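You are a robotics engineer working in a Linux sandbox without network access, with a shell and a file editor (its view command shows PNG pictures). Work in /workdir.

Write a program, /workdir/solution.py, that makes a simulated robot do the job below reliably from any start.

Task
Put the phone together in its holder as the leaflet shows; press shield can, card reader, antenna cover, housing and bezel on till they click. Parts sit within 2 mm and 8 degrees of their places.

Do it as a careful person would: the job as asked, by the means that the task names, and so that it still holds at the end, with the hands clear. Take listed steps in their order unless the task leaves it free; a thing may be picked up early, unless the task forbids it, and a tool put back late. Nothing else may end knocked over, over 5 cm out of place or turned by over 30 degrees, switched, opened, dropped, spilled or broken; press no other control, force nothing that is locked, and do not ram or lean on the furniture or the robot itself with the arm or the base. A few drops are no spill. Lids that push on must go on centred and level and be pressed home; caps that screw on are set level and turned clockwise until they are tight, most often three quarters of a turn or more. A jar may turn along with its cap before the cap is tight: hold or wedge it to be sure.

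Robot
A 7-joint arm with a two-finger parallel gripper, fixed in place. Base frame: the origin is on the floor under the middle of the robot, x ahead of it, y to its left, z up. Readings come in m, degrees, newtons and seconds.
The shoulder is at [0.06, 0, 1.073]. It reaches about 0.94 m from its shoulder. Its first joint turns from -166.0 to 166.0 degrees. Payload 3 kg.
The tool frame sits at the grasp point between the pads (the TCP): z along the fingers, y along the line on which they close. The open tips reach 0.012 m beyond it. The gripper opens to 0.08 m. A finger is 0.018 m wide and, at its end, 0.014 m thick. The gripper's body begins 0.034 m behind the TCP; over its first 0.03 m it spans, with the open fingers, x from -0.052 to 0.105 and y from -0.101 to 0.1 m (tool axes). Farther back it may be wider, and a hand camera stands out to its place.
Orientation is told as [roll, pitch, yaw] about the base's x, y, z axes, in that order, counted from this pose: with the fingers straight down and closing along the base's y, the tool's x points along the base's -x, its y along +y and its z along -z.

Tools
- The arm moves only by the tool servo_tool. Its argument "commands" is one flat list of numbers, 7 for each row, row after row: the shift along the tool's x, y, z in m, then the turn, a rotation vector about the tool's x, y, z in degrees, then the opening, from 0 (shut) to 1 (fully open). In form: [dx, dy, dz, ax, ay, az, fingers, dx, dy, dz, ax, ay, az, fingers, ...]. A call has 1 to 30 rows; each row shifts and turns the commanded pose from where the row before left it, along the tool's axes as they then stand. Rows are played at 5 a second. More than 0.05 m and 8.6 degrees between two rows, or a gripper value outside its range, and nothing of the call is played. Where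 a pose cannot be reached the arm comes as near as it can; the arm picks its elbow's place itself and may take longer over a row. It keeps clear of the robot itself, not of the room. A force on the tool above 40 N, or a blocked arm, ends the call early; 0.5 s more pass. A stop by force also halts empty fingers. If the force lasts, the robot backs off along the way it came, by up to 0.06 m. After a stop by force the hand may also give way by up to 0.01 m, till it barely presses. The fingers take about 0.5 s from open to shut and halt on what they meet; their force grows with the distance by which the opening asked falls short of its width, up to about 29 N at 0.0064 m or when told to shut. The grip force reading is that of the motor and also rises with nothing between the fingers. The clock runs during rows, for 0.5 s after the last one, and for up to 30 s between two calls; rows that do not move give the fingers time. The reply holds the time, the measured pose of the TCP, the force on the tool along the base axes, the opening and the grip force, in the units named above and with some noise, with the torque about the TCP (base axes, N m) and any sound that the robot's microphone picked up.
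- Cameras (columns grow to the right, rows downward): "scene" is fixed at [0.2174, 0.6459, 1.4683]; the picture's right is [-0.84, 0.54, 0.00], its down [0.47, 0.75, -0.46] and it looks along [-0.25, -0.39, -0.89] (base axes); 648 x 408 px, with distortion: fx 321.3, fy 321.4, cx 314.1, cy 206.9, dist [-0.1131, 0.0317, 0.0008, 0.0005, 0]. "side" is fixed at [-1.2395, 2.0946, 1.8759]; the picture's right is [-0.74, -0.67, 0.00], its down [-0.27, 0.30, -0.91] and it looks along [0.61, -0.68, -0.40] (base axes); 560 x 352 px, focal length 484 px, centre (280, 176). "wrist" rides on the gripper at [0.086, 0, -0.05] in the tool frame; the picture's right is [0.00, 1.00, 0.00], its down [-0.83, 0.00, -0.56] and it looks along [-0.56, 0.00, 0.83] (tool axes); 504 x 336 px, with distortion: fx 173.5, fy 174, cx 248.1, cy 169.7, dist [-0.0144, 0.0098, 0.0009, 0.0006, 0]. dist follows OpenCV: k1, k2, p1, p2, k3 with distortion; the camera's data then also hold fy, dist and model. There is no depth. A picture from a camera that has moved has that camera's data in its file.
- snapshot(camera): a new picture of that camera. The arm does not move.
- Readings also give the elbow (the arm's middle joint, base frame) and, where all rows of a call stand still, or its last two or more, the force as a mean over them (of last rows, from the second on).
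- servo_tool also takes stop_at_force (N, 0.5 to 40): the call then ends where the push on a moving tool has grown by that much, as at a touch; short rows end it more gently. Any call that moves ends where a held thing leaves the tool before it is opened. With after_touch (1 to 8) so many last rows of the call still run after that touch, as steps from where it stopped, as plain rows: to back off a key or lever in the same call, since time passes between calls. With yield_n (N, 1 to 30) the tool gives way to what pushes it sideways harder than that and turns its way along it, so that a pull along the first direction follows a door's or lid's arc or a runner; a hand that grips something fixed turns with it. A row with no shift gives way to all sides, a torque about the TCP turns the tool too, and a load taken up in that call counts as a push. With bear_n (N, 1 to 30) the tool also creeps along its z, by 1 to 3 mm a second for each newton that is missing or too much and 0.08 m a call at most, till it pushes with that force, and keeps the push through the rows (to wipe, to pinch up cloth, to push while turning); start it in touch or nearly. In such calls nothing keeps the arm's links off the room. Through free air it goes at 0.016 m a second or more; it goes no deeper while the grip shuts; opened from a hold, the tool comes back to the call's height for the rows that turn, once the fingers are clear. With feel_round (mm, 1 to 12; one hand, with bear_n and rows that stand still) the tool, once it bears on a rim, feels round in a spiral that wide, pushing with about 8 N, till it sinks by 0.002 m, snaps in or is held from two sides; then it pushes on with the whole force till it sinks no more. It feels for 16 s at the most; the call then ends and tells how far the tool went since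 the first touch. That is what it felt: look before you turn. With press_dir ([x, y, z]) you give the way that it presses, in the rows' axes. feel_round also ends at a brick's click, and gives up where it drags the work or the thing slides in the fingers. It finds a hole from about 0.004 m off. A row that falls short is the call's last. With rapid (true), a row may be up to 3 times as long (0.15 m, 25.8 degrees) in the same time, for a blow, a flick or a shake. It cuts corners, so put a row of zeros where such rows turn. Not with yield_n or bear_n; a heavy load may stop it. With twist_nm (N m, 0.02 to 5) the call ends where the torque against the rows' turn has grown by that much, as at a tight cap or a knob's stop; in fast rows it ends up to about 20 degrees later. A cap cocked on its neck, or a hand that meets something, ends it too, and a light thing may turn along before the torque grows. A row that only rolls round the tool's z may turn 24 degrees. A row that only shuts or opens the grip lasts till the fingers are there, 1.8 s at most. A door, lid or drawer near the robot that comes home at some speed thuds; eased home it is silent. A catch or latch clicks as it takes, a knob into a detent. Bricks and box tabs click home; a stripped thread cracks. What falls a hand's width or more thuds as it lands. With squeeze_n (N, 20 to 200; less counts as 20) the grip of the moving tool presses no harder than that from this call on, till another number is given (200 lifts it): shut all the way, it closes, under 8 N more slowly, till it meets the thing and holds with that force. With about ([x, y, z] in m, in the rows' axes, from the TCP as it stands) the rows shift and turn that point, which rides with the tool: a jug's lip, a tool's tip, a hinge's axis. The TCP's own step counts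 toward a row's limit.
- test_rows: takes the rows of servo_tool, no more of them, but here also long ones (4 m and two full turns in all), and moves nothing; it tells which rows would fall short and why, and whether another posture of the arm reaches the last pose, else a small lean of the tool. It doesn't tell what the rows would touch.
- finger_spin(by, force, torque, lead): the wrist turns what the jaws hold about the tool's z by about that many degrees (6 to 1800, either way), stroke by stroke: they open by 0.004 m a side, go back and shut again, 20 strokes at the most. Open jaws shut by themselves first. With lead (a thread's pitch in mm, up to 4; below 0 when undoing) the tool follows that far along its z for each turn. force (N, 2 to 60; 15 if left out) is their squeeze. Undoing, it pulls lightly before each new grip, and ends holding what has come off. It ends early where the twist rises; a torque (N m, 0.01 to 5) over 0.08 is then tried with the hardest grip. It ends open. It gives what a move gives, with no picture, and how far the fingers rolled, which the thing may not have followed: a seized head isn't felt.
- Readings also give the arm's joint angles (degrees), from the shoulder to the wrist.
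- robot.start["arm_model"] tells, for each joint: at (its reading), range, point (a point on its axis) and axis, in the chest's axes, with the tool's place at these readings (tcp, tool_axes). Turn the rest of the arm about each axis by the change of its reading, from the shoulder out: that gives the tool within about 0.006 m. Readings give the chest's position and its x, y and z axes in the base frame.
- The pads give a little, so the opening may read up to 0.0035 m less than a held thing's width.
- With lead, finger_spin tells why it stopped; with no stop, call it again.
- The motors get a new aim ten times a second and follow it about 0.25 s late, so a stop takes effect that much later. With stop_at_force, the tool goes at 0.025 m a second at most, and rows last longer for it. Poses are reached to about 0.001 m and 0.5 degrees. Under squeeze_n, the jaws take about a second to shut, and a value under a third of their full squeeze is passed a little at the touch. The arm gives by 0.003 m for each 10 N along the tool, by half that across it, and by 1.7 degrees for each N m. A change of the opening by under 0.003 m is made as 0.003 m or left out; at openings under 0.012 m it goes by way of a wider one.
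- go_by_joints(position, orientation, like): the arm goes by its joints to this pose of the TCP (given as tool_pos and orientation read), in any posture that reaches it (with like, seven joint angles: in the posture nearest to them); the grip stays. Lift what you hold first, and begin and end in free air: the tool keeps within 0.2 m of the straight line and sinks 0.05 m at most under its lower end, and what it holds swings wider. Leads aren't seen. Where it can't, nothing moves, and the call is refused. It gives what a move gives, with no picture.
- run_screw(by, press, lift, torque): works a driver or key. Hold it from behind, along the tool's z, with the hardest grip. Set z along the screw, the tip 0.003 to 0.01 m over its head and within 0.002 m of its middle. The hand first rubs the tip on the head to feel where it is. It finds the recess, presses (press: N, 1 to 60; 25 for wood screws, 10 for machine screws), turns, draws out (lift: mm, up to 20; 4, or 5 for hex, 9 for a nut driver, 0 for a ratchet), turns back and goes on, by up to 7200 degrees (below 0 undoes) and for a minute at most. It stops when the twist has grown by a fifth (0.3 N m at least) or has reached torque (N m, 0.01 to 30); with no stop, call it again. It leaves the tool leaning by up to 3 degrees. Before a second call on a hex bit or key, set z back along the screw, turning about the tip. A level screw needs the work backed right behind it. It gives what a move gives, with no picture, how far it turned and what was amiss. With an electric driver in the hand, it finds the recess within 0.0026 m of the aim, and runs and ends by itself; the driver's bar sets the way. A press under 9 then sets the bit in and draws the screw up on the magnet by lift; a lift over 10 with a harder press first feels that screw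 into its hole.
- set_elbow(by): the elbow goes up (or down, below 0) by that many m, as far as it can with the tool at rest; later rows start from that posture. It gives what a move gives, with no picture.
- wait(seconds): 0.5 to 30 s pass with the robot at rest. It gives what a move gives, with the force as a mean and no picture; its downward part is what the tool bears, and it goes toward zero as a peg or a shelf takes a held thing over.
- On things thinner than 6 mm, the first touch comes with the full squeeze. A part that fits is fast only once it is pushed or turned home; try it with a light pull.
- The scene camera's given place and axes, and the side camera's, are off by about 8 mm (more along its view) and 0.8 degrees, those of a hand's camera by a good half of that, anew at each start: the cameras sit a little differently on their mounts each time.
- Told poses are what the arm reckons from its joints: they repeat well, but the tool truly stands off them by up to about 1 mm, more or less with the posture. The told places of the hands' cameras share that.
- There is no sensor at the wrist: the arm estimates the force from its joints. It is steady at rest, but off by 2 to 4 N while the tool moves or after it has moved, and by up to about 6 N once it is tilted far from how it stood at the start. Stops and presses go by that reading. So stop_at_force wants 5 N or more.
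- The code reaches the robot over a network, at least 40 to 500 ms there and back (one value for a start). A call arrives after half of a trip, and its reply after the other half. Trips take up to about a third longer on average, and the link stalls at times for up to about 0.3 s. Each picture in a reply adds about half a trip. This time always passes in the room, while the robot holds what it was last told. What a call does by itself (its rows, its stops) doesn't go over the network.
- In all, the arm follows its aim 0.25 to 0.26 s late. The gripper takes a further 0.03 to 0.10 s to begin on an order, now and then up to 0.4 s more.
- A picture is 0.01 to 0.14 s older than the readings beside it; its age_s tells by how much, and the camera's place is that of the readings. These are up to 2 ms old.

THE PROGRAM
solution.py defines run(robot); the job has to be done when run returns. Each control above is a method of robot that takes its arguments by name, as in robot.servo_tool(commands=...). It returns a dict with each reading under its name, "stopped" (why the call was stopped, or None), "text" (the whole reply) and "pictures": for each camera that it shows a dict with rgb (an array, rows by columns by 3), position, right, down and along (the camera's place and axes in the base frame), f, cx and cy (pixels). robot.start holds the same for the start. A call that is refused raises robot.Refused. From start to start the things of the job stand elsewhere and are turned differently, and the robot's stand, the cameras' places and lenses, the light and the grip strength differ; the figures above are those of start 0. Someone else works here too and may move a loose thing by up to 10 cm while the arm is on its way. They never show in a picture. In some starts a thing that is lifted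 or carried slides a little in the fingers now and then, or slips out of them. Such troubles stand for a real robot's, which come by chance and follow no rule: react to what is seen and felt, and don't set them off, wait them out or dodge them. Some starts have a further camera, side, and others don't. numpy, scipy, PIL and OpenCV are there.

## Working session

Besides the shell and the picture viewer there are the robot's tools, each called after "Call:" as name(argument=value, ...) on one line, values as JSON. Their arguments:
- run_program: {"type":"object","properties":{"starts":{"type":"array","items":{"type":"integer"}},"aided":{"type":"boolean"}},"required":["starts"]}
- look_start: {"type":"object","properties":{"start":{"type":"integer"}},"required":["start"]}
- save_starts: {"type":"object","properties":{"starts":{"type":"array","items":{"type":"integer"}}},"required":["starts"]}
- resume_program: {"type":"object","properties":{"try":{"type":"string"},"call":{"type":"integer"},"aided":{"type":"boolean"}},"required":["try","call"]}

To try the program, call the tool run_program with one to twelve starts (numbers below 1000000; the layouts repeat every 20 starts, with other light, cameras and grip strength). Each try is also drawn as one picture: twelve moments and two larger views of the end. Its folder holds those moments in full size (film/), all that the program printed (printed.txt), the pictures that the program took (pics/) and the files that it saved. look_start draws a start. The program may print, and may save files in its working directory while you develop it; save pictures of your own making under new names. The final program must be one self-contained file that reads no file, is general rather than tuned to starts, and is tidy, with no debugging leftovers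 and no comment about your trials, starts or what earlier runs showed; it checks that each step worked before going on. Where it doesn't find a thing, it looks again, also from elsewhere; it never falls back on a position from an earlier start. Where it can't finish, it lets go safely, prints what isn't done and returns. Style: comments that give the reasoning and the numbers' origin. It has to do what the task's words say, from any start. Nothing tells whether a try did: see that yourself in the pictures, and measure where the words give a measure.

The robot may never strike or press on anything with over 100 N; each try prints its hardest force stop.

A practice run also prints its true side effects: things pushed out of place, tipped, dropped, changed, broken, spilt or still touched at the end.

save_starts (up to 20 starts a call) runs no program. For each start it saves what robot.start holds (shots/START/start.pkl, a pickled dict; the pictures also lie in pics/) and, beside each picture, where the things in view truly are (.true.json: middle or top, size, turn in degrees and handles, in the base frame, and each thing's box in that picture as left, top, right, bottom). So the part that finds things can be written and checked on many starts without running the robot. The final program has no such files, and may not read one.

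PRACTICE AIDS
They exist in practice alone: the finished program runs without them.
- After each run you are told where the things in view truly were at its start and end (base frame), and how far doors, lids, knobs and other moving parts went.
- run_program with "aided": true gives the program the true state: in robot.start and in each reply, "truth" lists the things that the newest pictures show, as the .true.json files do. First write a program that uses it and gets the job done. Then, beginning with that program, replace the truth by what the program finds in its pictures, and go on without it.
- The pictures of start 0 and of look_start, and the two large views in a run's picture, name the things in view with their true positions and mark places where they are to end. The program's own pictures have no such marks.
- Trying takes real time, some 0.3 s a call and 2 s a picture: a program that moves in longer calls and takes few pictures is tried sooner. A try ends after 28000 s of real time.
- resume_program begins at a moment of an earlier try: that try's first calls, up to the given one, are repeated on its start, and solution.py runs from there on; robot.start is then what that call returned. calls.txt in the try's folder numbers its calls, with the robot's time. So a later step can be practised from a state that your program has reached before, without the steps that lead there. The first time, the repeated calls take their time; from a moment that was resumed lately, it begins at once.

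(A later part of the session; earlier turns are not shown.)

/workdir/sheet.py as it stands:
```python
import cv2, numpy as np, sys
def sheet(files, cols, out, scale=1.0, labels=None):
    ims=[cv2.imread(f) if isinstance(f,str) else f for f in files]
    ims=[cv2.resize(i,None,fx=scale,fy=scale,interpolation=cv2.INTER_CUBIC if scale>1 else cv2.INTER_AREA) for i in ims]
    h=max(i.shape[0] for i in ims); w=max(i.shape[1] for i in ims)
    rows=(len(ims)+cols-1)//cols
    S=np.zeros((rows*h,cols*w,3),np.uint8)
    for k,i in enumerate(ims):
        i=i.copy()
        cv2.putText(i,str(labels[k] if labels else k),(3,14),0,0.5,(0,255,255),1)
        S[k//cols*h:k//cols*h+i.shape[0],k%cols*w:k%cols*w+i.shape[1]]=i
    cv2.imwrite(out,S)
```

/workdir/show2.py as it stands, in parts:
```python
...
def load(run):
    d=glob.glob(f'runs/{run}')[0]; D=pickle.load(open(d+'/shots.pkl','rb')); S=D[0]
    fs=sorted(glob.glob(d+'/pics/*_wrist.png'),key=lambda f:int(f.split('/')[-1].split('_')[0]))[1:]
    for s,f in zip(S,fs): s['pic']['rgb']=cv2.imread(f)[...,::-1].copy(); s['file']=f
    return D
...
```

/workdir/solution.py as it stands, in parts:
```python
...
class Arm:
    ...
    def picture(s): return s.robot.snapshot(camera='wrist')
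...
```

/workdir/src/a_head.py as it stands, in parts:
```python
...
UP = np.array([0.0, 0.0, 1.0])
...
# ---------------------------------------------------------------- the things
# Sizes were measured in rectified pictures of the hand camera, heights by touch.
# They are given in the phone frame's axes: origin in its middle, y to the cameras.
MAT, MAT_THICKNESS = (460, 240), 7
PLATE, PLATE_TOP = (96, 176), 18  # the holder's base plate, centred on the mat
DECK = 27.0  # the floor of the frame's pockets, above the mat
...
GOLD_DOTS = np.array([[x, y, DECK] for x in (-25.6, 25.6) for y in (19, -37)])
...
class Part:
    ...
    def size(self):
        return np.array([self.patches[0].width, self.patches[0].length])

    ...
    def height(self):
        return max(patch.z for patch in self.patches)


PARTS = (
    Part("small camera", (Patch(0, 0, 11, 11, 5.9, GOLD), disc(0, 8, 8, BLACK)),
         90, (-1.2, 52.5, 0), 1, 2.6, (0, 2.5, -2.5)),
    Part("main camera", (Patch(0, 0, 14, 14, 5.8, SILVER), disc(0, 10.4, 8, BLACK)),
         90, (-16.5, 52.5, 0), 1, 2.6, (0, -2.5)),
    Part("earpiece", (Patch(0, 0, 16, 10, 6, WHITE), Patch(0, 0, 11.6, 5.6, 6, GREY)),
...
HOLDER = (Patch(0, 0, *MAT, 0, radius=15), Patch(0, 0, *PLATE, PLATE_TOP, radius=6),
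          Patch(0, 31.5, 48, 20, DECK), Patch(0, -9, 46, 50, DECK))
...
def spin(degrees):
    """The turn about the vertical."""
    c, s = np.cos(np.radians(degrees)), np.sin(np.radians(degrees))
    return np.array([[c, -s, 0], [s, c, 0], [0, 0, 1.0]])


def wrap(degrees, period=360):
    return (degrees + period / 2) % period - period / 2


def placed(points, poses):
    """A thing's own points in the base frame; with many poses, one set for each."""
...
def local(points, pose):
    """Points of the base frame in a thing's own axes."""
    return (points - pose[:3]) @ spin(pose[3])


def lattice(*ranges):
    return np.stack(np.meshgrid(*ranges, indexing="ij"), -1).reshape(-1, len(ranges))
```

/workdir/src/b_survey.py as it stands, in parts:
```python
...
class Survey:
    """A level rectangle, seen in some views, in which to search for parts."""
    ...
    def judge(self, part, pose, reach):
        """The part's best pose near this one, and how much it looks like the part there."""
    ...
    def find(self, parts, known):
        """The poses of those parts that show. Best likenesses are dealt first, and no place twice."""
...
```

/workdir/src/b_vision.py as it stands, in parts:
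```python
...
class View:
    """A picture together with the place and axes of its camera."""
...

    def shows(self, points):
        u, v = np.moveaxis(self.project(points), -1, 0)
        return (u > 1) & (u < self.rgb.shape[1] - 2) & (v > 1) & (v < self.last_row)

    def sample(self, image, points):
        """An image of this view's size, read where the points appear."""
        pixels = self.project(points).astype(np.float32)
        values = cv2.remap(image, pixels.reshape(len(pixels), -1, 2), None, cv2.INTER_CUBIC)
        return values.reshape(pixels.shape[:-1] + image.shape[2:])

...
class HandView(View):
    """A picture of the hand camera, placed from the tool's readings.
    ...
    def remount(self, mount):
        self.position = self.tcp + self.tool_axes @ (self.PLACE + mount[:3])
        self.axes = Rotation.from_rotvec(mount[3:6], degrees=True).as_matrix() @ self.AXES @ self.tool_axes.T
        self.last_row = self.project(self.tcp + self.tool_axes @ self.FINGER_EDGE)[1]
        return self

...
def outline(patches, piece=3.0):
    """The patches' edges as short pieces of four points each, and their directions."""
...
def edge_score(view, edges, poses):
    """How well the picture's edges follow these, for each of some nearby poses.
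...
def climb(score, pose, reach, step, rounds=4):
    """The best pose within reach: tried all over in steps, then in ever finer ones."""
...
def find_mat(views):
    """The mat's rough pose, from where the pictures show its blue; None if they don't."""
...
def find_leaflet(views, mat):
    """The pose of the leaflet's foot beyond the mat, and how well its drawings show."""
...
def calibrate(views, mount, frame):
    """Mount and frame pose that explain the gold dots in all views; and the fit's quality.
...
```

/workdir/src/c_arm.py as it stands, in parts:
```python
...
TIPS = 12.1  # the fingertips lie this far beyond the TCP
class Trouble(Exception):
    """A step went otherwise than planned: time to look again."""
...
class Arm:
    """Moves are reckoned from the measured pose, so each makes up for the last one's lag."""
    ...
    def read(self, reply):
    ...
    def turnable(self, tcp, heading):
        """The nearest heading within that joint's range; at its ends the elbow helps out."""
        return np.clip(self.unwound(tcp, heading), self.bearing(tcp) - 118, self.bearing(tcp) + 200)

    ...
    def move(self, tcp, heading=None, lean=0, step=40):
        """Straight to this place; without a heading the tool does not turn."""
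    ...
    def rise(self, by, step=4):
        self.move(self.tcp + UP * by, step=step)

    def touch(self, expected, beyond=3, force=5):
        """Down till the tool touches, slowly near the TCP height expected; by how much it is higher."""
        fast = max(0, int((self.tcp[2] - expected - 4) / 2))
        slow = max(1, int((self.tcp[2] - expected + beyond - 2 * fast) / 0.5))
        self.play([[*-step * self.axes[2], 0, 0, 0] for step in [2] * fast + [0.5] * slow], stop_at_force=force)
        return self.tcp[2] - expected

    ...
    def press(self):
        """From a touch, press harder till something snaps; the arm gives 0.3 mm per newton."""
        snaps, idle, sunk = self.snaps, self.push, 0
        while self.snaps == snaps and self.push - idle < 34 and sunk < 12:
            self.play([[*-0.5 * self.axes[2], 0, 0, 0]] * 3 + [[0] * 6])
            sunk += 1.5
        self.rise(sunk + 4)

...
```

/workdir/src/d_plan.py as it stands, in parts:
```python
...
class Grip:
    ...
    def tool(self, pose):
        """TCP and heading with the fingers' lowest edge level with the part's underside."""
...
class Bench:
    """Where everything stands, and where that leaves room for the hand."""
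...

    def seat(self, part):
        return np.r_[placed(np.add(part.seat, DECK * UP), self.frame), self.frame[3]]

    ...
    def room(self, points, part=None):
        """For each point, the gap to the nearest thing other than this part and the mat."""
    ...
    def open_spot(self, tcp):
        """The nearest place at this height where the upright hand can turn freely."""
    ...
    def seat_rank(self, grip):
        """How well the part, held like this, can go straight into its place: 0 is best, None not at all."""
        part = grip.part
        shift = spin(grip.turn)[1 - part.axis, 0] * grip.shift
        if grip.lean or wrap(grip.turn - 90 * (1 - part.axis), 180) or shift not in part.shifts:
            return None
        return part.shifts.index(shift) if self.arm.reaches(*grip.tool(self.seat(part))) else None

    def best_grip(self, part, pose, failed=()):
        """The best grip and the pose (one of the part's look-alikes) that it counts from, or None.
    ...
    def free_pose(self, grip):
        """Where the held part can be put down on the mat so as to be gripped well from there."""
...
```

```bash
cd /workdir; cat > src/e_job.py <<'E'
# ---------------------------------------------------------------- the job
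CRUISE = 65  # the TCP above the mat: a held part then passes 5 mm over the finished phone
SPRING = 1.3  # a part that clicks rests this much higher till it is pressed
SEATED = 0.8  # touches repeat to 0.5 mm; on a pocket's chamfer a part stands 1.3 mm high or more
# The chamfers catch a part from 1.2 mm off, so the search for a pocket takes steps of that size.
SEARCH = sorted(lattice(*[np.arange(-2, 3)] * 2) * 1.2, key=np.linalg.norm)[:13]


class Job:
    def __init__(self, robot):
        self.robot, self.arm = robot, Arm(robot)
        self.mount = np.zeros(6)
        self.bench = None
        self.held = None  # the grip, while there is a part in it
        self.lead = 0  # how far the held part's underside lies under the fingertips
        self.failed = set()  # grips that met something on the way down

    # ------------------------------------------------------------ getting about
    def travel(self, tcp, heading, lean=0):
        """Up, over everything and round to this heading; the hand turns only where it has room."""
        arm, bench = self.arm, self.bench
        tcp = np.r_[tcp[:2], max(tcp[2], bench.mat[2] + CRUISE)]
        self.lift()
        for spot, turns in ((bench.open_spot(arm.tcp), False), (bench.open_spot(tcp), True), (tcp, False)):
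            if turns:
                arm.move(spot, heading, lean)
            elif np.linalg.norm(spot - arm.tcp) > 2:
                arm.move(spot)

    def lift(self):
        by = self.bench.mat[2] + CRUISE - self.arm.tcp[2]
        if by > 3:
            self.arm.rise(by, 10)

    def vantage(self, point, heading, height=CRUISE, back=86):
        """The TCP and heading nearest to those with the point this far behind the TCP."""
        heading = self.arm.turnable(point, heading)
        wish = np.r_[point[:2], self.bench.mat[2] + height] + spin(heading)[:, 0] * back
        tcp = self.bench.open_spot(wish)
        return tcp, self.arm.turnable(tcp, heading), np.linalg.norm(tcp - wish)

    def look(self, point, heading, height=CRUISE, back=86):
        """A picture of the point; with back at 86 the camera is straight above it."""
        self.travel(*self.vantage(point, heading, height, back)[:2])
        return self.arm.view(self.mount)

    def probe(self, point, heading):
        """Shut fingers feel for a surface expected at this point; by how much it is higher."""
        self.arm.opening = 0
        self.travel(point, heading)
        self.arm.move(point + UP * (TIPS + 10))
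        return self.arm.touch(point[2] + TIPS)

    # ------------------------------------------------------------ getting to know the bench
    def find_bench(self):
        """The mat from afar, then the holder and the leaflet from above."""
        arm = self.arm
        views = [View(self.robot.start["pictures"][name]) for name in ("scene", "wrist")]
        mat, fit = find_mat(views)
        dbg('mat', mat, fit)
        # A mat in full view scores about 1; otherwise the hand camera sweeps round the robot.
        for bearing in arm.bearing(arm.tcp) + np.array([0, -45, -90, 45, 90]):
            if fit > 0.6:
                break
            arm.move(np.r_[arm.shoulder[:2] + 450 * spin(bearing)[:2, 0], arm.tcp[2]], bearing)
            views.append(arm.view(self.mount))
            mat, fit = find_mat(views)
        if fit <= 0.6:
            raise Trouble("the mat is nowhere to be seen")
        mat[3] = arm.bearing(mat) - 90 + wrap(mat[3] - arm.bearing(mat) + 90, 180)
        bench = self.bench = Bench(arm, mat)
        # Across at the present height first: the leaflet stands 265 tall.
        tcp, heading, _ = self.vantage(placed((0, -120, 0), mat), mat[3] + 90, 230)
        arm.move(np.r_[tcp[:2], max(tcp[2], arm.tcp[2])], heading)
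        views = [self.look(placed((x, y, 0), mat), mat[3] + 90, 230) for x, y in ((0, -120), (0, -40))]
        edges = outline(HOLDER, 20)
        fits = [climb(lambda poses: edge_score(views[0], edges, poses), mat + (0, 0, 0, turn), (30, 30, 25, 6), (3, 3, 5, 1))
                for turn in (0, 180)]
        dbg('holder', fits)
        bench.set_frame(max(fits, key=lambda fit: fit[1])[0])
        bench.leaflet = find_leaflet(views, bench.mat)[0]
        return views

    def calibrate_camera(self, overviews):
        """The gold dots from four sides give the camera's mount, a touch gives their height."""
        bench = self.bench
        ahead, middle = bench.mat[3] + 90, placed(GOLD_DOTS.mean(0), bench.frame)
        views = [self.look(middle, ahead + turn, back=back) for turn in (-90, 0, 90, 180) for back in (0, 64)]
        self.mount, frame, good = calibrate(views, self.mount, bench.frame)
        if good < 12:
            raise Trouble("the frame's gold dots do not show")
        bench.set_frame(frame)
        # The empty battery pocket is bare deck; the pictures' guess of its height is good to 10 mm.
        self.arm.opening = 0
        self.travel(middle, ahead + 90)
        self.arm.touch(middle[2] + TIPS, beyond=20)
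        self.arm.rise(5)
        self.arm.touch(self.arm.tcp[2] - 5)
        frame[2] = self.arm.tcp[2] - TIPS - DECK
        self.mount, frame, good = calibrate(views, self.mount, frame)
        bench.set_frame(frame)
        bench.leaflet, fit = find_leaflet([view.remount(self.mount) for view in overviews], bench.mat)
        dbg('cal', self, good, fit)

    def survey(self):
        """Finds the loose parts on the mat."""
        bench = self.bench
        xs = (-180, -70, 70, 180)
        stations = [(x, -130, 0) for x in xs] + [(x, -30, 0) for x in xs[::-1]] + [(x, 130, 180) for x in xs]
        views = [self.look(placed((x, y, 0), bench.mat), bench.mat[3] + 90 + turn, 90) for x, y, turn in stations]
        parts = [part for part in PARTS if part not in bench.fitted]
        bench.loose = Survey(views, bench.frame, bench.mat[:3], np.divide(MAT, 2) + 60).find(parts, {})
        dbg('survey', self)

    def inspect(self, part):
        """A close look at where the part was last seen, and at its neighbours; whether it is there."""
        bench, pose = self.bench, self.bench.loose.pop(part)
        plan = bench.best_grip(part, pose, self.failed)
        # Seen from the heading of the grip, what is left of the camera's errors cancels.
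        first = plan[0].tool(plan[1])[1] if plan else self.arm.heading
        # The picture ends 20 mm behind the spot under the camera.
        back = 86 - max(0, part.radius - 12)
        turn = min(range(-180, 180, 30), key=lambda turn: self.vantage(pose, first + turn, back=back)[2] + abs(turn) / 6)
        survey = Survey([self.look(pose, first + turn, back=back)], bench.frame, pose[:3], [part.radius + 20] * 2)
        for other, was in bench.loose.items():
            if np.linalg.norm(was[:2] - pose[:2]) < part.radius + other.radius + 30:
                now, likeness = survey.judge(other, was, 2.5)
                bench.loose[other] = now if likeness > 1 else was
        bench.loose.update(survey.find([part], bench.loose))
        return part in bench.loose

    def locate(self, part):
        if part in self.bench.loose and self.inspect(part):
            return
        self.survey()
        if not (part in self.bench.loose and self.inspect(part)):
            raise Trouble("it is nowhere to be seen")

    # ------------------------------------------------------------ handling a part
    def pick(self, grip, pose):
        arm, part = self.arm, grip.part
        tcp, heading = grip.tool(pose)
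        arm.opening = grip.opening
        self.travel(tcp, heading, grip.lean)
        arm.move(tcp + UP * (PLATE_TOP + 6), heading, grip.lean)
        arm.move(tcp + UP * (PLATE_TOP + 2), step=2)
        high = arm.touch(tcp[2])
        dbg('pick', self, grip, pose, high, tcp)
        if high > 2:
            self.failed.add(grip)
            raise Trouble("a finger met something beside it")
        floor = arm.tcp[2]
        # Only a part bound for its seat has to stick out under the fingertips.
        lead = 0.5 if self.bench.seat_rank(grip) is None else part.tip
        arm.move(np.r_[tcp[:2], floor + lead + 4], step=4)
        arm.move(np.r_[tcp[:2], floor + lead], step=2.5)
        arm.grip(0)
        self.held, self.lead = grip, arm.tcp[2] - floor
        del self.bench.loose[part]
        width = arm.width
        dbg('grip', self, width, self.lead, arm.tcp - tcp)
        self.lift()
        if arm.width < 3:
            raise Trouble("the fingers are empty")
        return width

    def release(self):
        """Opens by 3 mm a side, which the neighbours in the phone leave room for."""
        self.arm.grip(min(80, self.arm.width + 6))
        self.held = None
        self.lift()

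    def put_aside(self):
        grip = self.held
        pose = self.bench.free_pose(grip)
        tcp, heading = grip.tool(pose)
        self.travel(tcp, heading, grip.lean)
        self.arm.move(tcp + UP * (self.lead + 16))
        high = self.arm.touch(tcp[2] + self.lead)
        dbg('aside', self, high)
        self.release()
        self.bench.loose[grip.part] = pose

    def insert(self, width):
        """Lowers the held part into its place, feeling round for it if need be; whether it went in."""
        arm, grip, part = self.arm, self.held, self.held.part
        tcp, heading = grip.tool(self.bench.seat(part))
        tcp[2] += self.lead + SPRING * part.clicks
        self.travel(tcp, heading)
        dbg('hover', self, part)
        # The pads give by up to 1 mm; any other width means that the part is askew or has slid.
        if abs(arm.width - width) > 0.6 or not -1.8 < arm.width - grip.span < 0.5:
            return False
        arm.move(tcp + UP * 12, heading)
        for offset in SEARCH:
            arm.move(np.r_[tcp[:2] + spin(heading)[:2, :2] @ offset, max(arm.tcp[2] - 4, tcp[2] + 6)], step=2.5)
            high = arm.touch(tcp[2])
            dbg('put', self, offset, high, tcp)
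            if SEATED < high < 2:
                # On the chamfer: a firmer push makes the arm give sideways.
                arm.rise(3)
                high = arm.touch(tcp[2], beyond=4, force=10)
                dbg('put', self, offset, high, tcp)
            if high < SEATED or high > 4:
                return high < SEATED
            arm.rise(7)
        return False

    def check_seat(self, part, heading):
        """How far a picture shows the part to be off its place, in mm and degrees."""
        seat = self.bench.seat(part)
        view = self.look(seat, heading, back=86 - max(0, part.radius - 12))
        pose, likeness = Survey([view], self.bench.frame, seat[:3], (1, 1)).judge(part, seat + (0, 0, SPRING * part.clicks, 0), 3)
        dbg('seat', self, part, local(pose[:3], seat), pose[3] - seat[3], likeness)
        return pose, likeness

    def fit(self, part):
        arm, bench = self.arm, self.bench
        self.locate(part)
        plan = bench.best_grip(part, bench.loose[part], self.failed)
        if plan is None:
            raise Trouble("the fingers have no room beside it")
        snaps = arm.snaps
        width = self.pick(*plan)
        if bench.seat_rank(plan[0]) is None or not self.insert(width):
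            self.put_aside()
            return False
        heading = arm.heading
        self.release()
        self.check_seat(part, heading)
        high = self.probe(bench.seat(part)[:3] + UP * part.height, heading)
        dbg('top', self, high)
        if part.clicks and arm.snaps == snaps:
            arm.press()
            high = self.probe(bench.seat(part)[:3] + UP * part.height, heading)
            dbg('pressed', self, high, arm.snaps - snaps)
        return True

    def let_go(self):
        """After trouble: up and, with something still in the fingers, down with it on the mat."""
        if self.held and self.arm.width > 3:
            self.put_aside()
        self.held = None
        self.lift()

    def run(self):
        self.calibrate_camera(self.find_bench())
        for part in PARTS:
            for _ in range(5):
                try:
                    if self.fit(part):
                        break
                except Trouble as trouble:
                    print(f"{part.name}: {trouble}")
                    dbg('trouble', self, part)
                    self.let_go()
            else:
                print('FAILED', part.name)
                self.bench.loose.pop(part, None)
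            self.bench.fitted.append(part)
            self.failed.clear()
        self.lift()


def run(robot):
    Job(robot).run()
E
python - <<'E'
s=open('/workdir/src/d_plan.py').read()
s=s.replace('''    def seat(self, part):''','''    def set_frame(self, frame):
        self.frame = frame
        self.mat = np.r_[frame[:3], self.mat[3] + wrap(frame[3] - self.mat[3], 180)]

    def seat(self, part):''')
open('/workdir/src/d_plan.py','w').write(s)
s=open('/workdir/src/b_vision.py').read()
s=s.replace('''    def shows(self, points):''','''    def shows(self, points):''')
open('/workdir/src/b_vision.py','w').write(s)
E
cat > src/dev.py <<'E'


# ================= development only =================
import pickle, time, traceback
np.set_printoptions(suppress=True, linewidth=200, precision=1)
TRUTH, SHOTS, STATE = {}, [], {'clock': 0, 'calls': 0}
class Spy:
    def __init__(s, robot):
        s.r = robot; s.start = robot.start; s.Refused = robot.Refused; s.note(robot.start)
    def note(s, r):
        for t in r.get('truth') or []: TRUTH[t['name']] = t
        STATE['clock'] = r.get('clock', STATE['clock']); STATE['calls'] += 1
        if 'heard' in r['text'] and 'snap' not in r['text']: print('   HEARD', [l for l in r['text'].split('\n') if 'heard' in l])
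        return r
    def servo_tool(s, **k): return s.note(s.r.servo_tool(**k))
    def snapshot(s, **k): return s.note(s.r.snapshot(**k))
_view = Arm.view
def view(self, mount):
    v = _view(self, mount)
    SHOTS.append(dict(pic={k: x for k, x in v.picture.items() if k != 'rgb'}, tcp=v.tcp, axes=v.tool_axes, mount=mount, truth=dict(TRUTH), width=self.width, call=STATE['calls'] - 1))
    return v
Arm.view = view
def tp(name):
    t = TRUTH.get(name)
    return None if t is None else np.r_[np.array(t['centre'][:2]) * 1000, t['foot_top_z'][0] * 1000, t['yaw']]
def terr(name, pose, period=360):
    t = tp(name)
    if t is None: return ''
    return '%s %.0f t%d' % (local(t[:3], pose), wrap(t[3] - pose[3], period), TRUTH[name]['tilt'])
def dbg(kind, *a):
    if kind == 'found':
        STATE.setdefault('like', {})[a[0].name] = a[2]; return
    J = a[0]; out = None
    if kind == 'cal':
        l = TRUTH.get('phone leaflet'); e = ''
        if l:
            lt = np.r_[(np.array(l['centre']) * 1000 - spin(l['yaw'])[:, 1] * 96.5)[:2], 740, l['yaw']]; e = (local(J.bench.leaflet[:3], lt)[:2], round(J.bench.leaflet[3] - lt[3], 1))
        out = (a[1], J.mount, J.bench.frame, terr('phone frame', J.bench.frame), 'leaf', round(a[2], 2), e); STATE['job'] = J
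    elif kind == 'survey':
        out = ['missing', [p.name for p in PARTS if p not in J.bench.loose and p not in J.bench.fitted], 'low', [(p.name, round(float(STATE['like'][p.name]), 2)) for p in J.bench.loose if STATE['like'][p.name] < 1]]
        out += [(p.name, terr(p.name, q, p.period)) for p, q in J.bench.loose.items() if tp(p.name) is not None and np.hypot(*(tp(p.name) - q)[:2]) > 3]
    elif kind == 'pick':
        g = a[1]; out = (g.part.name.upper(), 'like %.2f' % STATE['like'][g.part.name], 't%g s%g l%g g%g' % (g.turn, g.shift, g.lean, g.gap), J.bench.seat_rank(g), terr(g.part.name, a[2], g.part.period), 'floor %.1f' % a[3], (J.arm.tcp - a[4])[:2])
    elif kind == 'grip': out = ('w %.1f lead %.1f' % a[1:3], a[3][:2])
    elif kind == 'hover': out = ('w %.1f' % J.arm.width,)
    elif kind == 'put': out = (a[1], 'high %.1f' % a[2], ((J.arm.tcp - a[3]) @ spin(J.bench.frame[3]))[:2])
    elif kind == 'seat': out = (a[2][:2], '%.1f like %.2f' % a[3:5], terr(a[1].name, J.bench.seat(a[1]), a[1].period))
    elif kind in ('aside', 'top', 'pressed'): out = np.round(a[1:], 1)
    elif kind == 'trouble': out = ('w %.1f' % J.arm.width, local(J.arm.tcp, J.bench.mat))
    else: out = a
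    print('%4d %3d p%d %s' % (STATE['clock'], STATE['calls'] - 1, len(SHOTS), kind), *out)
_run = run
def run(robot):
    t0 = time.time()
    try: _run(Spy(robot))
    except Exception: print(traceback.format_exc()[-900:])
    J = STATE.get('job')
    pickle.dump((SHOTS, J and J.bench.frame, J and J.bench.leaflet), open('shots.pkl', 'wb'))
    print('\n' * 30 + 'END', round(time.time() - t0), 's real', STATE['clock'], 's sim', STATE['calls'], 'calls')
E
cat > build.sh <<'E'
#!/bin/bash
cd /workdir
cat src/a_head.py src/b_vision.py src/b_survey.py src/c_arm.py src/d_plan.py src/e_job.py > /tmp/all.py
if [ "$1" = final ]; then grep -v '^ *dbg(' /tmp/all.py > solution.py; else cat /tmp/all.py src/dev.py $1 > solution.py; fi
python -c "import ast;ast.parse(open('/workdir/solution.py').read())"; wc -l solution.py
E
chmod +x build.sh; ./build.sh
```

```text
1055 solution.py
```

Call:
run_program(starts=[6], aided=true)

```text
start 6: the program ran to its end; ended at 169 s after 66 calls; force stops 0; side effects: ph macro is still touched; picture: runs/017_start6/film.png
truly, at the start (base frame, m): main camera middle [0.309, 0.815, 0.751], turned 119.0 degrees; small camera middle [0.278, 0.838, 0.751], turned 142.0 degrees; earpiece middle [0.449, 0.554, 0.75], turned -129.0 degrees; loudspeaker middle [0.41, 0.506, 0.75], turned -68.0 degrees; charging port middle [0.349, 0.548, 0.749], turned -127.0 degrees; haptic motor middle [0.491, 0.535, 0.75], turned 62.0 degrees; main board middle [0.249, 0.686, 0.75], turned 21.0 degrees; pouch battery middle [0.293, 0.761, 0.751], turned -45.0 degrees; shield can middle [0.288, 0.529, 0.749], turned -45.0 degrees; card reader middle [0.376, 0.453, 0.749], turned -64.0 degrees; antenna cover middle [0.206, 0.636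, 0.749], turned -92.0 degrees; back housing middle [0.128, 0.713, 0.754], turned -14.0 degrees; camera bezel middle [0.521, 0.613, 0.75], turned 130.0 degrees
truly, at the end (base frame, m): main camera middle [0.309, 0.815, 0.751], turned 119.0 degrees; small camera middle [0.245, 0.766, 0.801], turned 74.0 degrees; earpiece middle [0.449, 0.554, 0.75], turned -129.0 degrees; loudspeaker middle [0.41, 0.506, 0.75], turned -68.0 degrees; charging port middle [0.349, 0.548, 0.749], turned -127.0 degrees; main board middle [0.249, 0.686, 0.75], turned 21.0 degrees; pouch battery middle [0.293, 0.761, 0.751], turned -45.0 degrees; shield can middle [0.289, 0.529, 0.749], turned -45.0 degrees; card reader middle [0.376, 0.453, 0.749], turned -64.0 degrees; antenna cover middle [0.206, 0.636, 0.749], turned -92.0 degrees; back housing middle [0.128, 0.713, 0.754], turned -14.0 degrees; camera bezel middle [0.521, 0.613, 0.75], turned 130.0 degrees; phone frame middle [0.322, 0.647, 0.774], turned -45.0 degrees; work tray middle [0.322, 0.647, 0.756], turned -45.0 degrees; phone leaflet middle [0.541, 0.843, 0.873], turned -36.0 degrees
   0   0 p0 mat [328. 652. 735. 138.] 0.88645065
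   9   5 p2 holder [(array([317.9, 641.9, 755.6, -45. ]), np.float64(2.0010190540749115)), (array([317.9, 641.9, 755.6, 135. ]), np.float64(1.8946752154094149))]
  72  26 p10 cal 27 [-4.   1.2 10.1  0.6  0.2  0.1] [321.7 646.8 747.  -45. ] [ 0.1  0.4 18. ] -0 t0 leaf 0.74 (array([2.7, 1.1]), np.float64(1.5))
 112  52 p22 survey missing [] low []
 155  59 p23 pick SMALL CAMERA like 1.95 t0 s0 l36 g4 None [-0.5  0.5  0. ] -0 t0 floor -0.3 [-0.1 -0.6]
 160  62 p23 grip w 10.6 lead 0.4 [-0.2 -0.1]
small camera: the arm fell short
 167  65 p23 trouble w 10.2 [-140.7   30.4   64.9]
of the above exception, another exception occurred:

Traceback (most recent call last):
  File "solution.py", line 1051, in run
    try: _run(Spy(robot))
         ~~~~^^^^^^^^^^^^
  File "solution.py", line 996, in run
    Job(robot).run()
    ~~~~~~~~~~~~~~^^
  File "solution.py", line 986, in run
    self.let_go()
    ~~~~~~~~~~~^^
  File "solution.py", line 972, in let_go
    self.put_aside()
    ~~~~~~~~~~~~~~^^
  File "solution.py", line 907, in put_aside
    self.travel(tcp, heading, grip.lean)
    ~~~~~~~~~~~^^^^^^^^^^^^^^^^^^^^^^^^^
  File "solution.py", line 756, in travel
    arm.move(spot, heading, lean)
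    ~~~~~~~~^^^^^^^^^^^^^^^^^^^^^
  File "solution.py", line 552, in move
    self.play(rows + [[0] * 6])
    ~~~~~~~~~^^^^^^^^^^^^^^^^^^
  File "solution.py", line 540, in play
    raise Trouble(reply["stopped"] or "the arm fell short")
<run_path>.Trouble: the arm fell short































END 102 s real 169.1 s sim 67 calls
```

```bash
cd /workdir; python - <<'E'
s=open('src/dev.py').read()
s=s.replace("TRUTH, SHOTS,","import builtins\nLOG = open('log.txt', 'w')\ndef print(*a): builtins.print(*a, file=LOG, flush=True)\nTRUTH, SHOTS,")
s=s.replace("        return r\n    def servo","        if 'out of reach' in r['text'] or (r.get('stopped') and 'as was asked' not in r['stopped']): print('   STOP', [l for l in r['text'].split('\\n') if 'reach' in l or 'stopped' in l], r['joint angles'], r['orientation'])\n        return r\n    def servo")
s=s.replace("print('\\n' * 30 + 'END',","builtins.print('END',")
open('src/dev.py','w').write(s)
s=open('src/e_job.py').read()
a=s.index("        for spot, turns in"); b=s.index("    def lift")
s=s[:a]+'''        start, end = bench.open_spot(arm.tcp), bench.open_spot(tcp)
        if np.linalg.norm(start - arm.tcp) > 2:
            arm.move(start)
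        # A leaning hand that turned would swing the whole wrist about, so it turns upright.
        if abs(arm.lean) > 2:
            arm.move(start, arm.heading)
        arm.move(end, heading)
        if lean:
            arm.move(end, heading, lean)
        if np.linalg.norm(tcp - end) > 0:
            arm.move(tcp)

'''+s[b:]
open('src/e_job.py','w').write(s)
E
./build.sh
```

```text
1065 solution.py
```

Call:
run_program(starts=[6], aided=true)

```text
start 6: the program ran to its end; ended at 1796 s after 813 calls; force stops 0; side effects: none; picture: runs/018_start6/film.png
truly, at the start (base frame, m): main camera middle [0.309, 0.815, 0.751], turned 119.0 degrees; small camera middle [0.278, 0.838, 0.751], turned 142.0 degrees; earpiece middle [0.449, 0.554, 0.75], turned -129.0 degrees; loudspeaker middle [0.41, 0.506, 0.75], turned -68.0 degrees; charging port middle [0.349, 0.548, 0.749], turned -127.0 degrees; haptic motor middle [0.491, 0.535, 0.75], turned 62.0 degrees; main board middle [0.249, 0.686, 0.75], turned 21.0 degrees; pouch battery middle [0.293, 0.761, 0.751], turned -45.0 degrees; shield can middle [0.288, 0.529, 0.749], turned -45.0 degrees; card reader middle [0.376, 0.453, 0.749], turned -64.0 degrees; antenna cover middle [0.206, 0.636, 0.749], turned -92.0 degrees; back housing middle [0.128, 0.713, 0.754], turned -14.0 degrees; camera bezel middle [0.521, 0.613, 0.75], turned 130.0 degrees
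truly, at the end (base frame, m): pouch battery middle [0.315, 0.641, 0.778], turned -45.0 degrees; back housing middle [0.321, 0.647, 0.78], turned -45.0 degrees; camera bezel middle [0.352, 0.691, 0.79], turned -46.0 degrees; phone frame middle [0.322, 0.648, 0.774], turned -45.0 degrees; work tray middle [0.322, 0.647, 0.756], turned -45.0 degrees; phone leaflet middle [0.541, 0.843, 0.873], turned -36.0 degrees
END 835 s real 1796.2 s sim 814 calls
```

```bash
cd /workdir; cat runs/018_start6/log.txt | cut -c1-220
```

```text
   0   0 p0 mat [328. 652. 735. 138.] 0.88645065
   9   5 p2 holder [(array([317.5, 642.2, 756.2, -44.9]), np.float64(2.0055334389271806)), (array([317.5, 642.2, 756.2, 135.1]), np.float64(1.8970487901335937))]
  73  26 p10 cal 25 [-4.2  0.5 10.   0.4 -0.2  0.1] [321.6 646.8 746.9 -44.9] [ 0.1  0.4 18.1] -0 t0 leaf 0.72 (array([-2. , -0.2]), np.float64(0.1))
 110  51 p22 survey missing [] low []
 152  59 p23 pick SMALL CAMERA like 1.93 t0 s0 l36 g4 None [-0.3  0.4  0.1] -0 t0 floor -0.1 [-0. -0.]
 157  62 p23 grip w 10.6 lead 0.4 [ 0.2 -0.2]
 180  70 p23 aside -0.1
 200  79 p24 pick SMALL CAMERA like 1.93 t180 s0 l0 g4 0 [ 0.  -0.7  0.1] -0 t0 floor 0.1 [-0.6  0.3]
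 205  82 p24 grip w 10.2 lead 1.8 [-0. -0.]
 213  84 p24 hover w 10.2
 220  87 p24 put [0. 0.] high 0.5 [-0.1  0.1]
 225  91 p25 seat [-0.4  0.3] 0.4 like 1.39 [0.1 0.3 0.1] -0 t0
 232  94 p25 top 0.1
 254 103 p26 pick MAIN CAMERA like 2.37 t60 s0 l30 g4 None [-0.3  0.6  0.1] -0 t0 floor 0.0 [ 0.  -0.6]
 259 106 p26 grip w 13.5 lead 1.0 [0.3 0.1]
 277 113 p26 aside -1.2
 299 122 p27 pick MAIN CAMERA like 2.37 t0 s0 l0 g4 0 [-0.1  0.1  0.1] -0 t0 floor 0.2 [-0.4  0.5]
 304 125 p27 grip w 13.2 lead 2.8 [-0.3 -0.5]
 315 128 p27 hover w 13.2
 322 131 p27 put [0. 0.] high 0.2 [-0.1  0.2]
 327 135 p28 seat [-0.1  0.2] 0.3 like 2.07 [-0.2  0.3  0.1] -0 t0
 336 138 p28 top 0.0
 352 145 p29 pick EARPIECE like 2.83 t0 s0 l0 g4 0 [0.6 0.8 0.1] 0 t0 floor 0.1 [ 0.  -0.5]
 357 148 p29 grip w 8.9 lead 2.6 [-0.2 -0.5]
 363 150 p29 hover w 8.9
 369 153 p29 put [0. 0.] high -0.2 [-0.5 -0.1]
 375 157 p30 seat [ 0.3 -0.1] 0.0 like 2.63 [0.2 0.2 0.1] -0 t0
 383 160 p30 top 0.1
 400 167 p31 pick CHARGING PORT like 1.56 t180 s0 l0 g4 0 [-0.6  0.2  0.1] -1 t0 floor 0.3 [-0.1 -0.1]
 404 170 p31 grip w 17.2 lead 2.6 [ 0.6 -0.3]
 410 172 p31 hover w 17.2
 417 175 p31 put [0. 0.] high -0.2 [-0.1  0.5]
 422 179 p32 seat [-0.5  0.6] 0.3 like 1.60 [-0.3  0.8  0.1] -0 t0
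 431 182 p32 top -0.5
 446 189 p33 pick LOUDSPEAKER like 1.32 t180 s0 l0 g4 0 [-0.2 -0.2  0.1] 0 t0 floor 0.2 [-0.1  0.5]
 451 192 p33 grip w 17.2 lead 1.7 [ 0.4 -0.2]
 455 194 p33 hover w 17.2
 461 197 p33 put [0. 0.] high 0.7 [-0.3  0.7]
 466 201 p34 seat [-0.5  0.7] 0.5 like 1.16 [-0.1  0.9  0.1] 1 t0
 475 204 p34 top -0.1
 491 211 p35 pick HAPTIC MOTOR like 1.85 t0 s3.5 l0 g4 0 [ 0.9 -0.   0.1] -1 t0 floor 0.1 [-0.5  0.4]
 496 214 p35 grip w 17.2 lead 2.5 [-0.6  0.1]
 502 216 p35 hover w 17.2
 509 219 p35 put [0. 0.] high 0.3 [-0.3  0.4]
 514 223 p36 seat [-0.1  0. ] 0.0 like 1.89 [-0.   0.1  0.1] -0 t0
 521 226 p36 top 3.0
 539 233 p37 pick ANTENNA COVER like 1.20 t0 s5 l0 g2 1 [1.2 0.5 0.1] 0 t0 floor 0.2 [0.4 0.2]
 543 236 p37 grip w 17.2 lead 1.1 [-0.  -0.3]
 550 238 p37 hover w 17.2
 558 241 p37 put [0. 0.] high -0.8 [-0.3  0.7]
 563 245 p38 seat [1.  0.2] 0.0 like 1.44 [0.  0.8 1.6] -0 t0
 570 248 p38 top 1.4
 591 259 p38 pressed 0.3 1.0
 611 266 p39 pick MAIN BOARD like 1.56 t90 s0 l0 g4 0 [0.  0.5 0.1] 0 t0 floor 0.0 [0.  0.2]
 616 269 p39 grip w 49.2 lead 0.8 [ 0.  -0.4]
 621 271 p39 hover w 49.2
 628 274 p39 put [0. 0.] high 1.7 [ 0. -0.]
 634 276 p39 put [0. 0.] high 1.5 [-0.1  0.1]
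 639 279 p39 put [-1.2  0. ] high 1.5 [ 0.1 -1.1]
 645 281 p39 put [-1.2  0. ] high 1.5 [ 0.1 -0.7]
 651 284 p39 put [ 0.  -1.2] high 1.8 [1.3 0.1]
 657 286 p39 put [ 0.  -1.2] high 1.7 [1.4 0.1]
 662 289 p39 put [0.  1.2] high 2.2 [-1.3  0.3]
 669 292 p39 put [1.2 0. ] high 2.2 [-0.3  2. ]
 676 295 p39 put [-1.2 -1.2] high 1.8 [ 1.4 -1.7]
 682 297 p39 put [-1.2 -1.2] high 1.6 [ 1.1 -1. ]
 687 300 p39 put [-1.2  1.2] high 2.0 [-1.1 -0.4]
 692 302 p39 put [-1.2  1.2] high 1.7 [-0.8 -0.3]
 698 305 p39 put [ 1.2 -1.2] high 2.2 [0.8 1.5]
 705 308 p39 put [1.2 1.2] high 2.0 [-1.3  1.5]
 710 310 p39 put [1.2 1.2] high 2.1 [-1.2  1.9]
 716 313 p39 put [-2.4  0. ] high 1.9 [-0.6 -2.2]
 722 315 p39 put [-2.4  0. ] high 1.5 [-0.8 -1.7]
 729 318 p39 put [ 0.  -2.4] high 2.1 [2.7 0.8]
 736 321 p39 put [0.  2.4] high 2.2 [-2.8  0.7]
 743 324 p39 put [2.4 0. ] high 2.0 [0.1 1.9]
 748 326 p39 put [2.4 0. ] high 1.7 [-0.2  2.6]
 760 331 p39 aside -0.4
 777 339 p40 pick MAIN BOARD like 2.06 t90 s0 l0 g4 0 [-0.2  0.   0.1] 0 t0 floor 0.0 [-0.5 -0. ]
 782 342 p40 grip w 49.2 lead 1.5 [0.2 0.4]
 787 344 p40 hover w 49.2
 793 347 p40 put [0. 0.] high 1.0 [-0.3  0.3]
 798 349 p40 put [0. 0.] high 1.1 [-0.1  0.3]
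 804 352 p40 put [-1.2  0. ] high 0.9 [ 0.  -0.3]
 809 354 p40 put [-1.2  0. ] high 0.9 [ 0.1 -0.5]
 816 357 p40 put [ 0.  -1.2] high 1.5 [0.6 0.2]
 821 359 p40 put [ 0.  -1.2] high 1.2 [0.4 0.5]
 827 362 p40 put [0.  1.2] high 1.4 [-0.6  0.3]
 832 364 p40 put [0.  1.2] high 1.0 [-0.6  0.5]
 838 367 p40 put [1.2 0. ] high 1.4 [0.2 0.7]
 843 369 p40 put [1.2 0. ] high 1.5 [0.  1.1]
 850 372 p40 put [-1.2 -1.2] high 2.2 [ 0.8 -1.2]
 856 375 p40 put [-1.2  1.2] high 1.5 [-0.7 -1. ]
 862 377 p40 put [-1.2  1.2] high 1.2 [-0.4 -0.6]
 868 380 p40 put [ 1.2 -1.2] high 2.1 [1.3 1. ]
 875 383 p40 put [1.2 1.2] high 2.1 [-1.3  1.7]
 881 386 p40 put [-2.4  0. ] high 2.1 [ 0.1 -2. ]
 887 389 p40 put [ 0.  -2.4] high 2.3 [ 2.5 -0.2]
 894 392 p40 put [0.  2.4] high 2.2 [-2.3  0.3]
 900 395 p40 put [2.4 0. ] high 2.3 [0.2 2.2]
 911 400 p40 aside -0.2
 929 408 p41 pick MAIN BOARD like 2.03 t90 s0 l0 g4 0 [-0.  -0.2  0.1] -0 t0 floor 0.2 [0. 0.]
 934 411 p41 grip w 49.2 lead 1.3 [-0.3  0. ]
 939 413 p41 hover w 49.2
 946 416 p41 put [0. 0.] high 1.8 [-0.6  0.3]
 951 418 p41 put [0. 0.] high 1.1 [-0.6  0.3]
 958 421 p41 put [-1.2  0. ] high 1.0 [ 0.1 -0.5]
 963 423 p41 put [-1.2  0. ] high 1.0 [ 0.4 -0.6]
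 970 426 p41 put [ 0.  -1.2] high 1.8 [1.  0.4]
 976 428 p41 put [ 0.  -1.2] high 1.8 [0.6 0.3]
 982 431 p41 put [0.  1.2] high 2.5 [-1.4  0.1]
 988 434 p41 put [1.2 0. ] high 2.4 [0.4 1.3]
 995 437 p41 put [-1.2 -1.2] high 1.7 [ 0.6 -0.6]
1000 439 p41 put [-1.2 -1.2] high 1.1 [ 0.8 -0.5]
1006 442 p41 put [-1.2  1.2] high 2.0 [-0.6 -0.8]
1012 444 p41 put [-1.2  1.2] high 1.2 [-0.4 -0.5]
1018 447 p41 put [ 1.2 -1.2] high 2.9 [1.8 1.9]
1024 450 p41 put [1.2 1.2] high 2.7 [-1.7  1.5]
1031 453 p41 put [-2.4  0. ] high 2.6 [ 0.1 -2.2]
1037 456 p41 put [ 0.  -2.4] high 2.7 [2.  0.7]
1044 459 p41 put [0.  2.4] high 2.1 [-2.6  0.2]
1051 462 p41 put [2.4 0. ] high 2.4 [-0.4  2.7]
1061 467 p41 aside -0.0
1079 475 p42 pick MAIN BOARD like 2.07 t90 s0 l0 g4 0 [-0.2  0.1  0.1] -0 t0 floor 0.1 [-0.9  0. ]
1084 478 p42 grip w 49.2 lead 1.0 [ 0.2 -0.5]
1088 480 p42 hover w 49.2
1095 483 p42 put [0. 0.] high 1.5 [0.3 0.1]
1101 485 p42 put [0. 0.] high 1.7 [-0.1  0.3]
1107 488 p42 put [-1.2  0. ] high 1.7 [ 0.1 -0.5]
1112 490 p42 put [-1.2  0. ] high 1.4 [-0.1 -0.5]
1119 493 p42 put [ 0.  -1.2] high 1.8 [ 0.6 -0. ]
1124 495 p42 put [ 0.  -1.2] high 1.7 [0.5 0.2]
1131 498 p42 put [0.  1.2] high 1.7 [-0.4 -0.3]
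1137 500 p42 put [0.  1.2] high 1.3 [-0.4  0.3]
1143 503 p42 put [1.2 0. ] high 1.6 [-0.5  0.3]
1148 505 p42 put [1.2 0. ] high 1.5 [-0.5  0.3]
1154 508 p42 put [-1.2 -1.2] high 1.6 [ 0.4 -0.2]
1160 510 p42 put [-1.2 -1.2] high 1.7 [ 0.5 -0.4]
1167 513 p42 put [-1.2  1.2] high 1.8 [-0.4 -1. ]
1172 515 p42 put [-1.2  1.2] high 1.6 [-0.6 -0.2]
1179 518 p42 put [ 1.2 -1.2] high 2.6 [0.6 1.9]
1185 521 p42 put [1.2 1.2] high 2.7 [-0.7  1.2]
1191 524 p42 put [-2.4  0. ] high 2.7 [-0.2 -2.8]
1197 527 p42 put [ 0.  -2.4] high 2.7 [2.1 0.1]
1204 530 p42 put [0.  2.4] high 2.6 [-2.6  0.5]
1209 533 p42 put [2.4 0. ] high 2.9 [-0.1  2.2]
1221 538 p42 aside 0.4
1238 546 p43 pick MAIN BOARD like 2.10 t90 s0 l0 g4 0 [-0.5 -0.3  0.1] -0 t0 floor 0.2 [0.1 0.6]
1243 549 p43 grip w 49.2 lead 1.6 [0.4 0.2]
1247 551 p43 hover w 49.2
1254 554 p43 put [0. 0.] high 0.8 [-0.1  0.4]
1259 558 p44 seat [ 0.2 -0.5] -0.6 like 1.80 [0.2 0.  0.1] -0 t0
1268 561 p44 top -0.3
1281 568 p45 pick SHIELD CAN like 2.15 t90 s0 l0 g4 0 [-0.2  0.6  0.1] -0 t0 floor 0.0 [ 0.  -0.2]
1286 571 p45 grip w 26.4 lead 1.3 [0.1 0.3]
1290 573 p45 hover w 26.4
1297 576 p45 put [0. 0.] high -1.0 [-0.5 -0. ]
1302 580 p46 seat [-0.2  1.7] 2.8 like 0.37 [-0.4  2.2  1.3] 2 t17
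1308 583 p46 top 6.1
1330 596 p46 pressed 3.7 0.0
1347 603 p47 pick CARD READER like 1.68 t0 s0 l0 g4 0 [0.5 0.2 0.1] 0 t0 floor -0.1 [ 0.5 -0.1]
1351 606 p47 grip w 16.2 lead 1.0 [-0.6  0.1]
1359 608 p47 hover w 16.2
1366 611 p47 put [0. 0.] high 2.2 [0.2 0.1]
1372 614 p47 put [-1.2  0. ] high 1.9 [-1.6  0.4]
1377 616 p47 put [-1.2  0. ] high 1.8 [-1.6  0.8]
1383 619 p47 put [ 0.  -1.2] high 2.2 [ 0.3 -1.1]
1390 622 p47 put [0.  1.2] high 2.1 [-0.4  0.9]
1396 625 p47 put [1.2 0. ] high 2.0 [1.  0.1]
1402 628 p47 put [-1.2 -1.2] high 1.9 [-1.6 -1.1]
1408 630 p47 put [-1.2 -1.2] high 1.9 [-1.8 -0.9]
1414 633 p47 put [-1.2  1.2] high 2.0 [-2.   0.7]
1420 636 p47 put [ 1.2 -1.2] high 2.0 [ 1.2 -1.1]
1427 639 p47 put [1.2 1.2] high 2.2 [0.9 1.5]
1434 642 p47 put [-2.4  0. ] high 2.0 [-2.1  0.1]
1440 645 p47 put [ 0.  -2.4] high 2.0 [ 0.1 -2.3]
1448 648 p47 put [0.  2.4] high 2.0 [-0.1  3. ]
1454 651 p47 put [2.4 0. ] high 2.2 [ 2.9 -0.2]
1466 656 p47 aside -0.3
1483 664 p48 pick CARD READER like 2.12 t0 s0 l0 g4 0 [0.2 0.6 0.1] -0 t0 floor 0.0 [ 0.1 -0. ]
1488 667 p48 grip w 16.2 lead 1.5 [0.5 0.1]
1491 669 p48 hover w 16.2
1497 672 p48 put [0. 0.] high 1.4 [-0.4  0.2]
1503 674 p48 put [0. 0.] high 1.4 [-0.4  0.1]
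1510 677 p48 put [-1.2  0. ] high 1.9 [-1.6  0.8]
1515 679 p48 put [-1.2  0. ] high 1.5 [-2.1  0.7]
1521 682 p48 put [ 0.  -1.2] high 1.2 [ 0.4 -0.8]
1526 684 p48 put [ 0.  -1.2] high 0.6 [ 0.1 -1.1]
1533 689 p49 seat [ 0.5 -0.8] 3.9 like 1.61 [-0.1  0.   2.3] 4 t1
1541 692 p49 top 2.3
1565 705 p49 pressed 2.3 0.0
1584 712 p50 pick POUCH BATTERY like 2.01 t90 s-13 l0 g4 None [-0.   0.6  0.1] -0 t0 floor 0.0 [0.2 0.3]
1589 715 p50 grip w 47.5 lead 0.5 [-0.3 -0.8]
1599 719 p50 aside -0.1
1621 727 p51 pick POUCH BATTERY like 1.97 t90 s0 l0 g4 0 [-0.  -0.1  0.1] -0 t0 floor 0.2 [ 0.1 -0.5]
1626 730 p51 grip w 47.2 lead 3.8 [0.7 0.2]
1630 732 p51 hover w 47.2
1637 735 p51 put [0. 0.] high 0.2 [-0.5  0.4]
1642 739 p52 seat [ 0.3 -0.1] -0.1 like 1.54 [-0.6  0.2  0.1] -0 t0
1652 742 p52 top 0.0
1669 749 p53 pick BACK HOUSING like 1.67 t90 s0 l0 g4 0 [-0.2  0.5  0.1] -0 t0 floor 0.2 [-0.2 -0.5]
1673 752 p53 grip w 59.7 lead 2.6 [ 0.2 -0.1]
1678 754 p53 hover w 59.7
1685 757 p53 put [0. 0.] high 0.6 [-0.1  0.2]
1690 761 p54 seat [-0.1  0.2] 0.1 like 1.65 [0.1 0.4 1.4] -0 t0
1698 764 p54 top 1.4
1722 777 p54 pressed 1.5 0.0
1738 784 p55 pick CAMERA BEZEL like 1.57 t0 s0 l0 g4 0 [0.1 0.7 0.1] -0 t0 floor 0.2 [ 0.4 -0.4]
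1742 787 p55 grip w 19.1 lead 1.7 [-0.8  0.1]
1751 789 p55 hover w 19.1
1757 792 p55 put [0. 0.] high 0.7 [-0.4  0.1]
1762 796 p56 seat [-0.8 -0.3] -0.2 like 1.30 [-1.1  0.3  2.8] -0 t0
1770 799 p56 top 2.1
1794 812 p56 pressed 1.9 0.0
```

```bash
cd /workdir; cat > zoom.py <<'E'
"""zoom.py RUN half idx[:x,y,z] ... : rectified crops in the frame's axes"""
import sys,pickle,glob
exec(open('src/a_head.py').read()+open('src/b_vision.py').read())
from sheet import sheet
def loadrun(run):
    d=glob.glob(f'runs/{run}*')[0]; S,fr,leaf=pickle.load(open(d+'/shots.pkl','rb'))
    fs=sorted(glob.glob(d+'/pics/*_wrist.png')); fs=fs[len(fs)-len(S):]
    V=[HandView(dict(s['pic'],rgb=cv2.imread(f)[...,::-1].copy()),s['tcp'],s['axes'],s['mount']) for s,f in zip(S,fs)]
    return S,V,fr,leaf
if __name__=='__main__':
    S,V,fr,leaf=loadrun(sys.argv[1]); half=float(sys.argv[2]); ims=[];lab=[]; c=[0,0,30]
    for a in sys.argv[3:]:
        i,_,p=a.partition(':'); v=V[int(i)-1]; lab.append(i)
        if p=='raw': ims.append(np.uint8(np.clip(v.rgb*1.2,0,255))[...,::-1]); continue
        if p: c=[float(x) for x in p.split(',')]
        g=np.linspace(-half,half,330); pts=lattice(g+c[0],g+c[1],[c[2]]).reshape(len(g),len(g),3)
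        ims.append(np.clip(v.sample(v.rgb,placed(pts,fr))*1.3,0,255).astype(np.uint8).transpose(1,0,2)[::-1,:,::-1])
    sheet(ims,min(4,len(ims)),'v/a.png',1,lab)
E
python zoom.py 018_start6 36 44:0,36,33 46:0,36,36 49 38:0,-48,36
```

```text
(no output)
```

View /workdir/v/a.png

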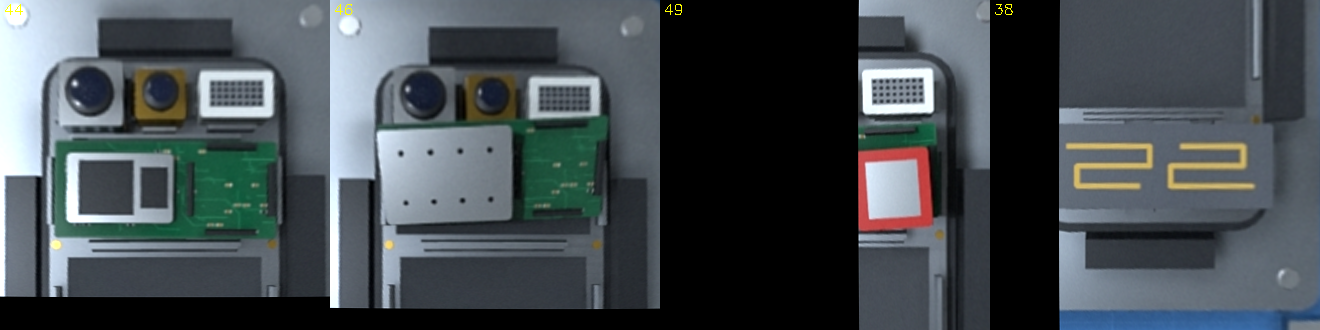

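```bash
cd /workdir; cat > mkexp.py <<'E'
"""mkexp.py RUN body.py : builds solution.py that restores the calibration of RUN and runs body(J)"""
import sys,pickle,glob,subprocess
d=glob.glob(f'runs/{sys.argv[1]}*')[0]; S,fr,leaf=pickle.load(open(d+'/shots.pkl','rb'))[:3]
st=pickle.load(open('shots/%d/start.pkl'%(int(d.split('start')[1])%20),'rb'))
open('/tmp/exp.py','w').write(open(sys.argv[2]).read()+f'''
P={{p.name.split()[-1] if p.name.split()[-1]!='camera' else p.name.split()[0]:p for p in PARTS}}
def tr(J,*names):
    out=[]
    for n in names:
        p=P[n]; out.append(n+' '+terr(p.name,J.bench.seat(p),p.period))
    return ' | '.join(out)
def _run(robot):
    robot.start=dict(robot.start,arm_model={{'point':{st['arm_model']['point']}}})
    J=Job(robot); STATE['job']=J; J.mount=np.array({S[-1]['mount'].tolist()}); J.bench=Bench(J.arm,np.array({fr.tolist()})); J.bench.leaflet=np.array({leaf.tolist()})
    J.arm.opening=0 if robot.start['finger_force']>10 else J.arm.width
    body(J)
''')
subprocess.run(['./build.sh','/tmp/exp.py'])
E
cat > x1.py <<'E'
def body(J):
    a=J.arm; p=P['can']; g=Grip(p,90,0,0,4); J.bench.fitted=list(PARTS[:8])
    tcp,h=g.tool(J.bench.seat(p)); tcp[2]+=1.3+SPRING
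    def s(tag): a.view(J.mount); print(tag,(a.tcp-tcp)@spin(J.bench.frame[3]),round(a.width,1),a.push,a.snaps,tr(J,'can','board'))
    s('down')
    a.grip(a.width+6); s('open')
    a.rise(3,1); s('up3')
    a.rise(10); s('up13')
    J.lift(); s('up')
E
python mkexp.py 018 x1.py
```

```text
1086 solution.py
```

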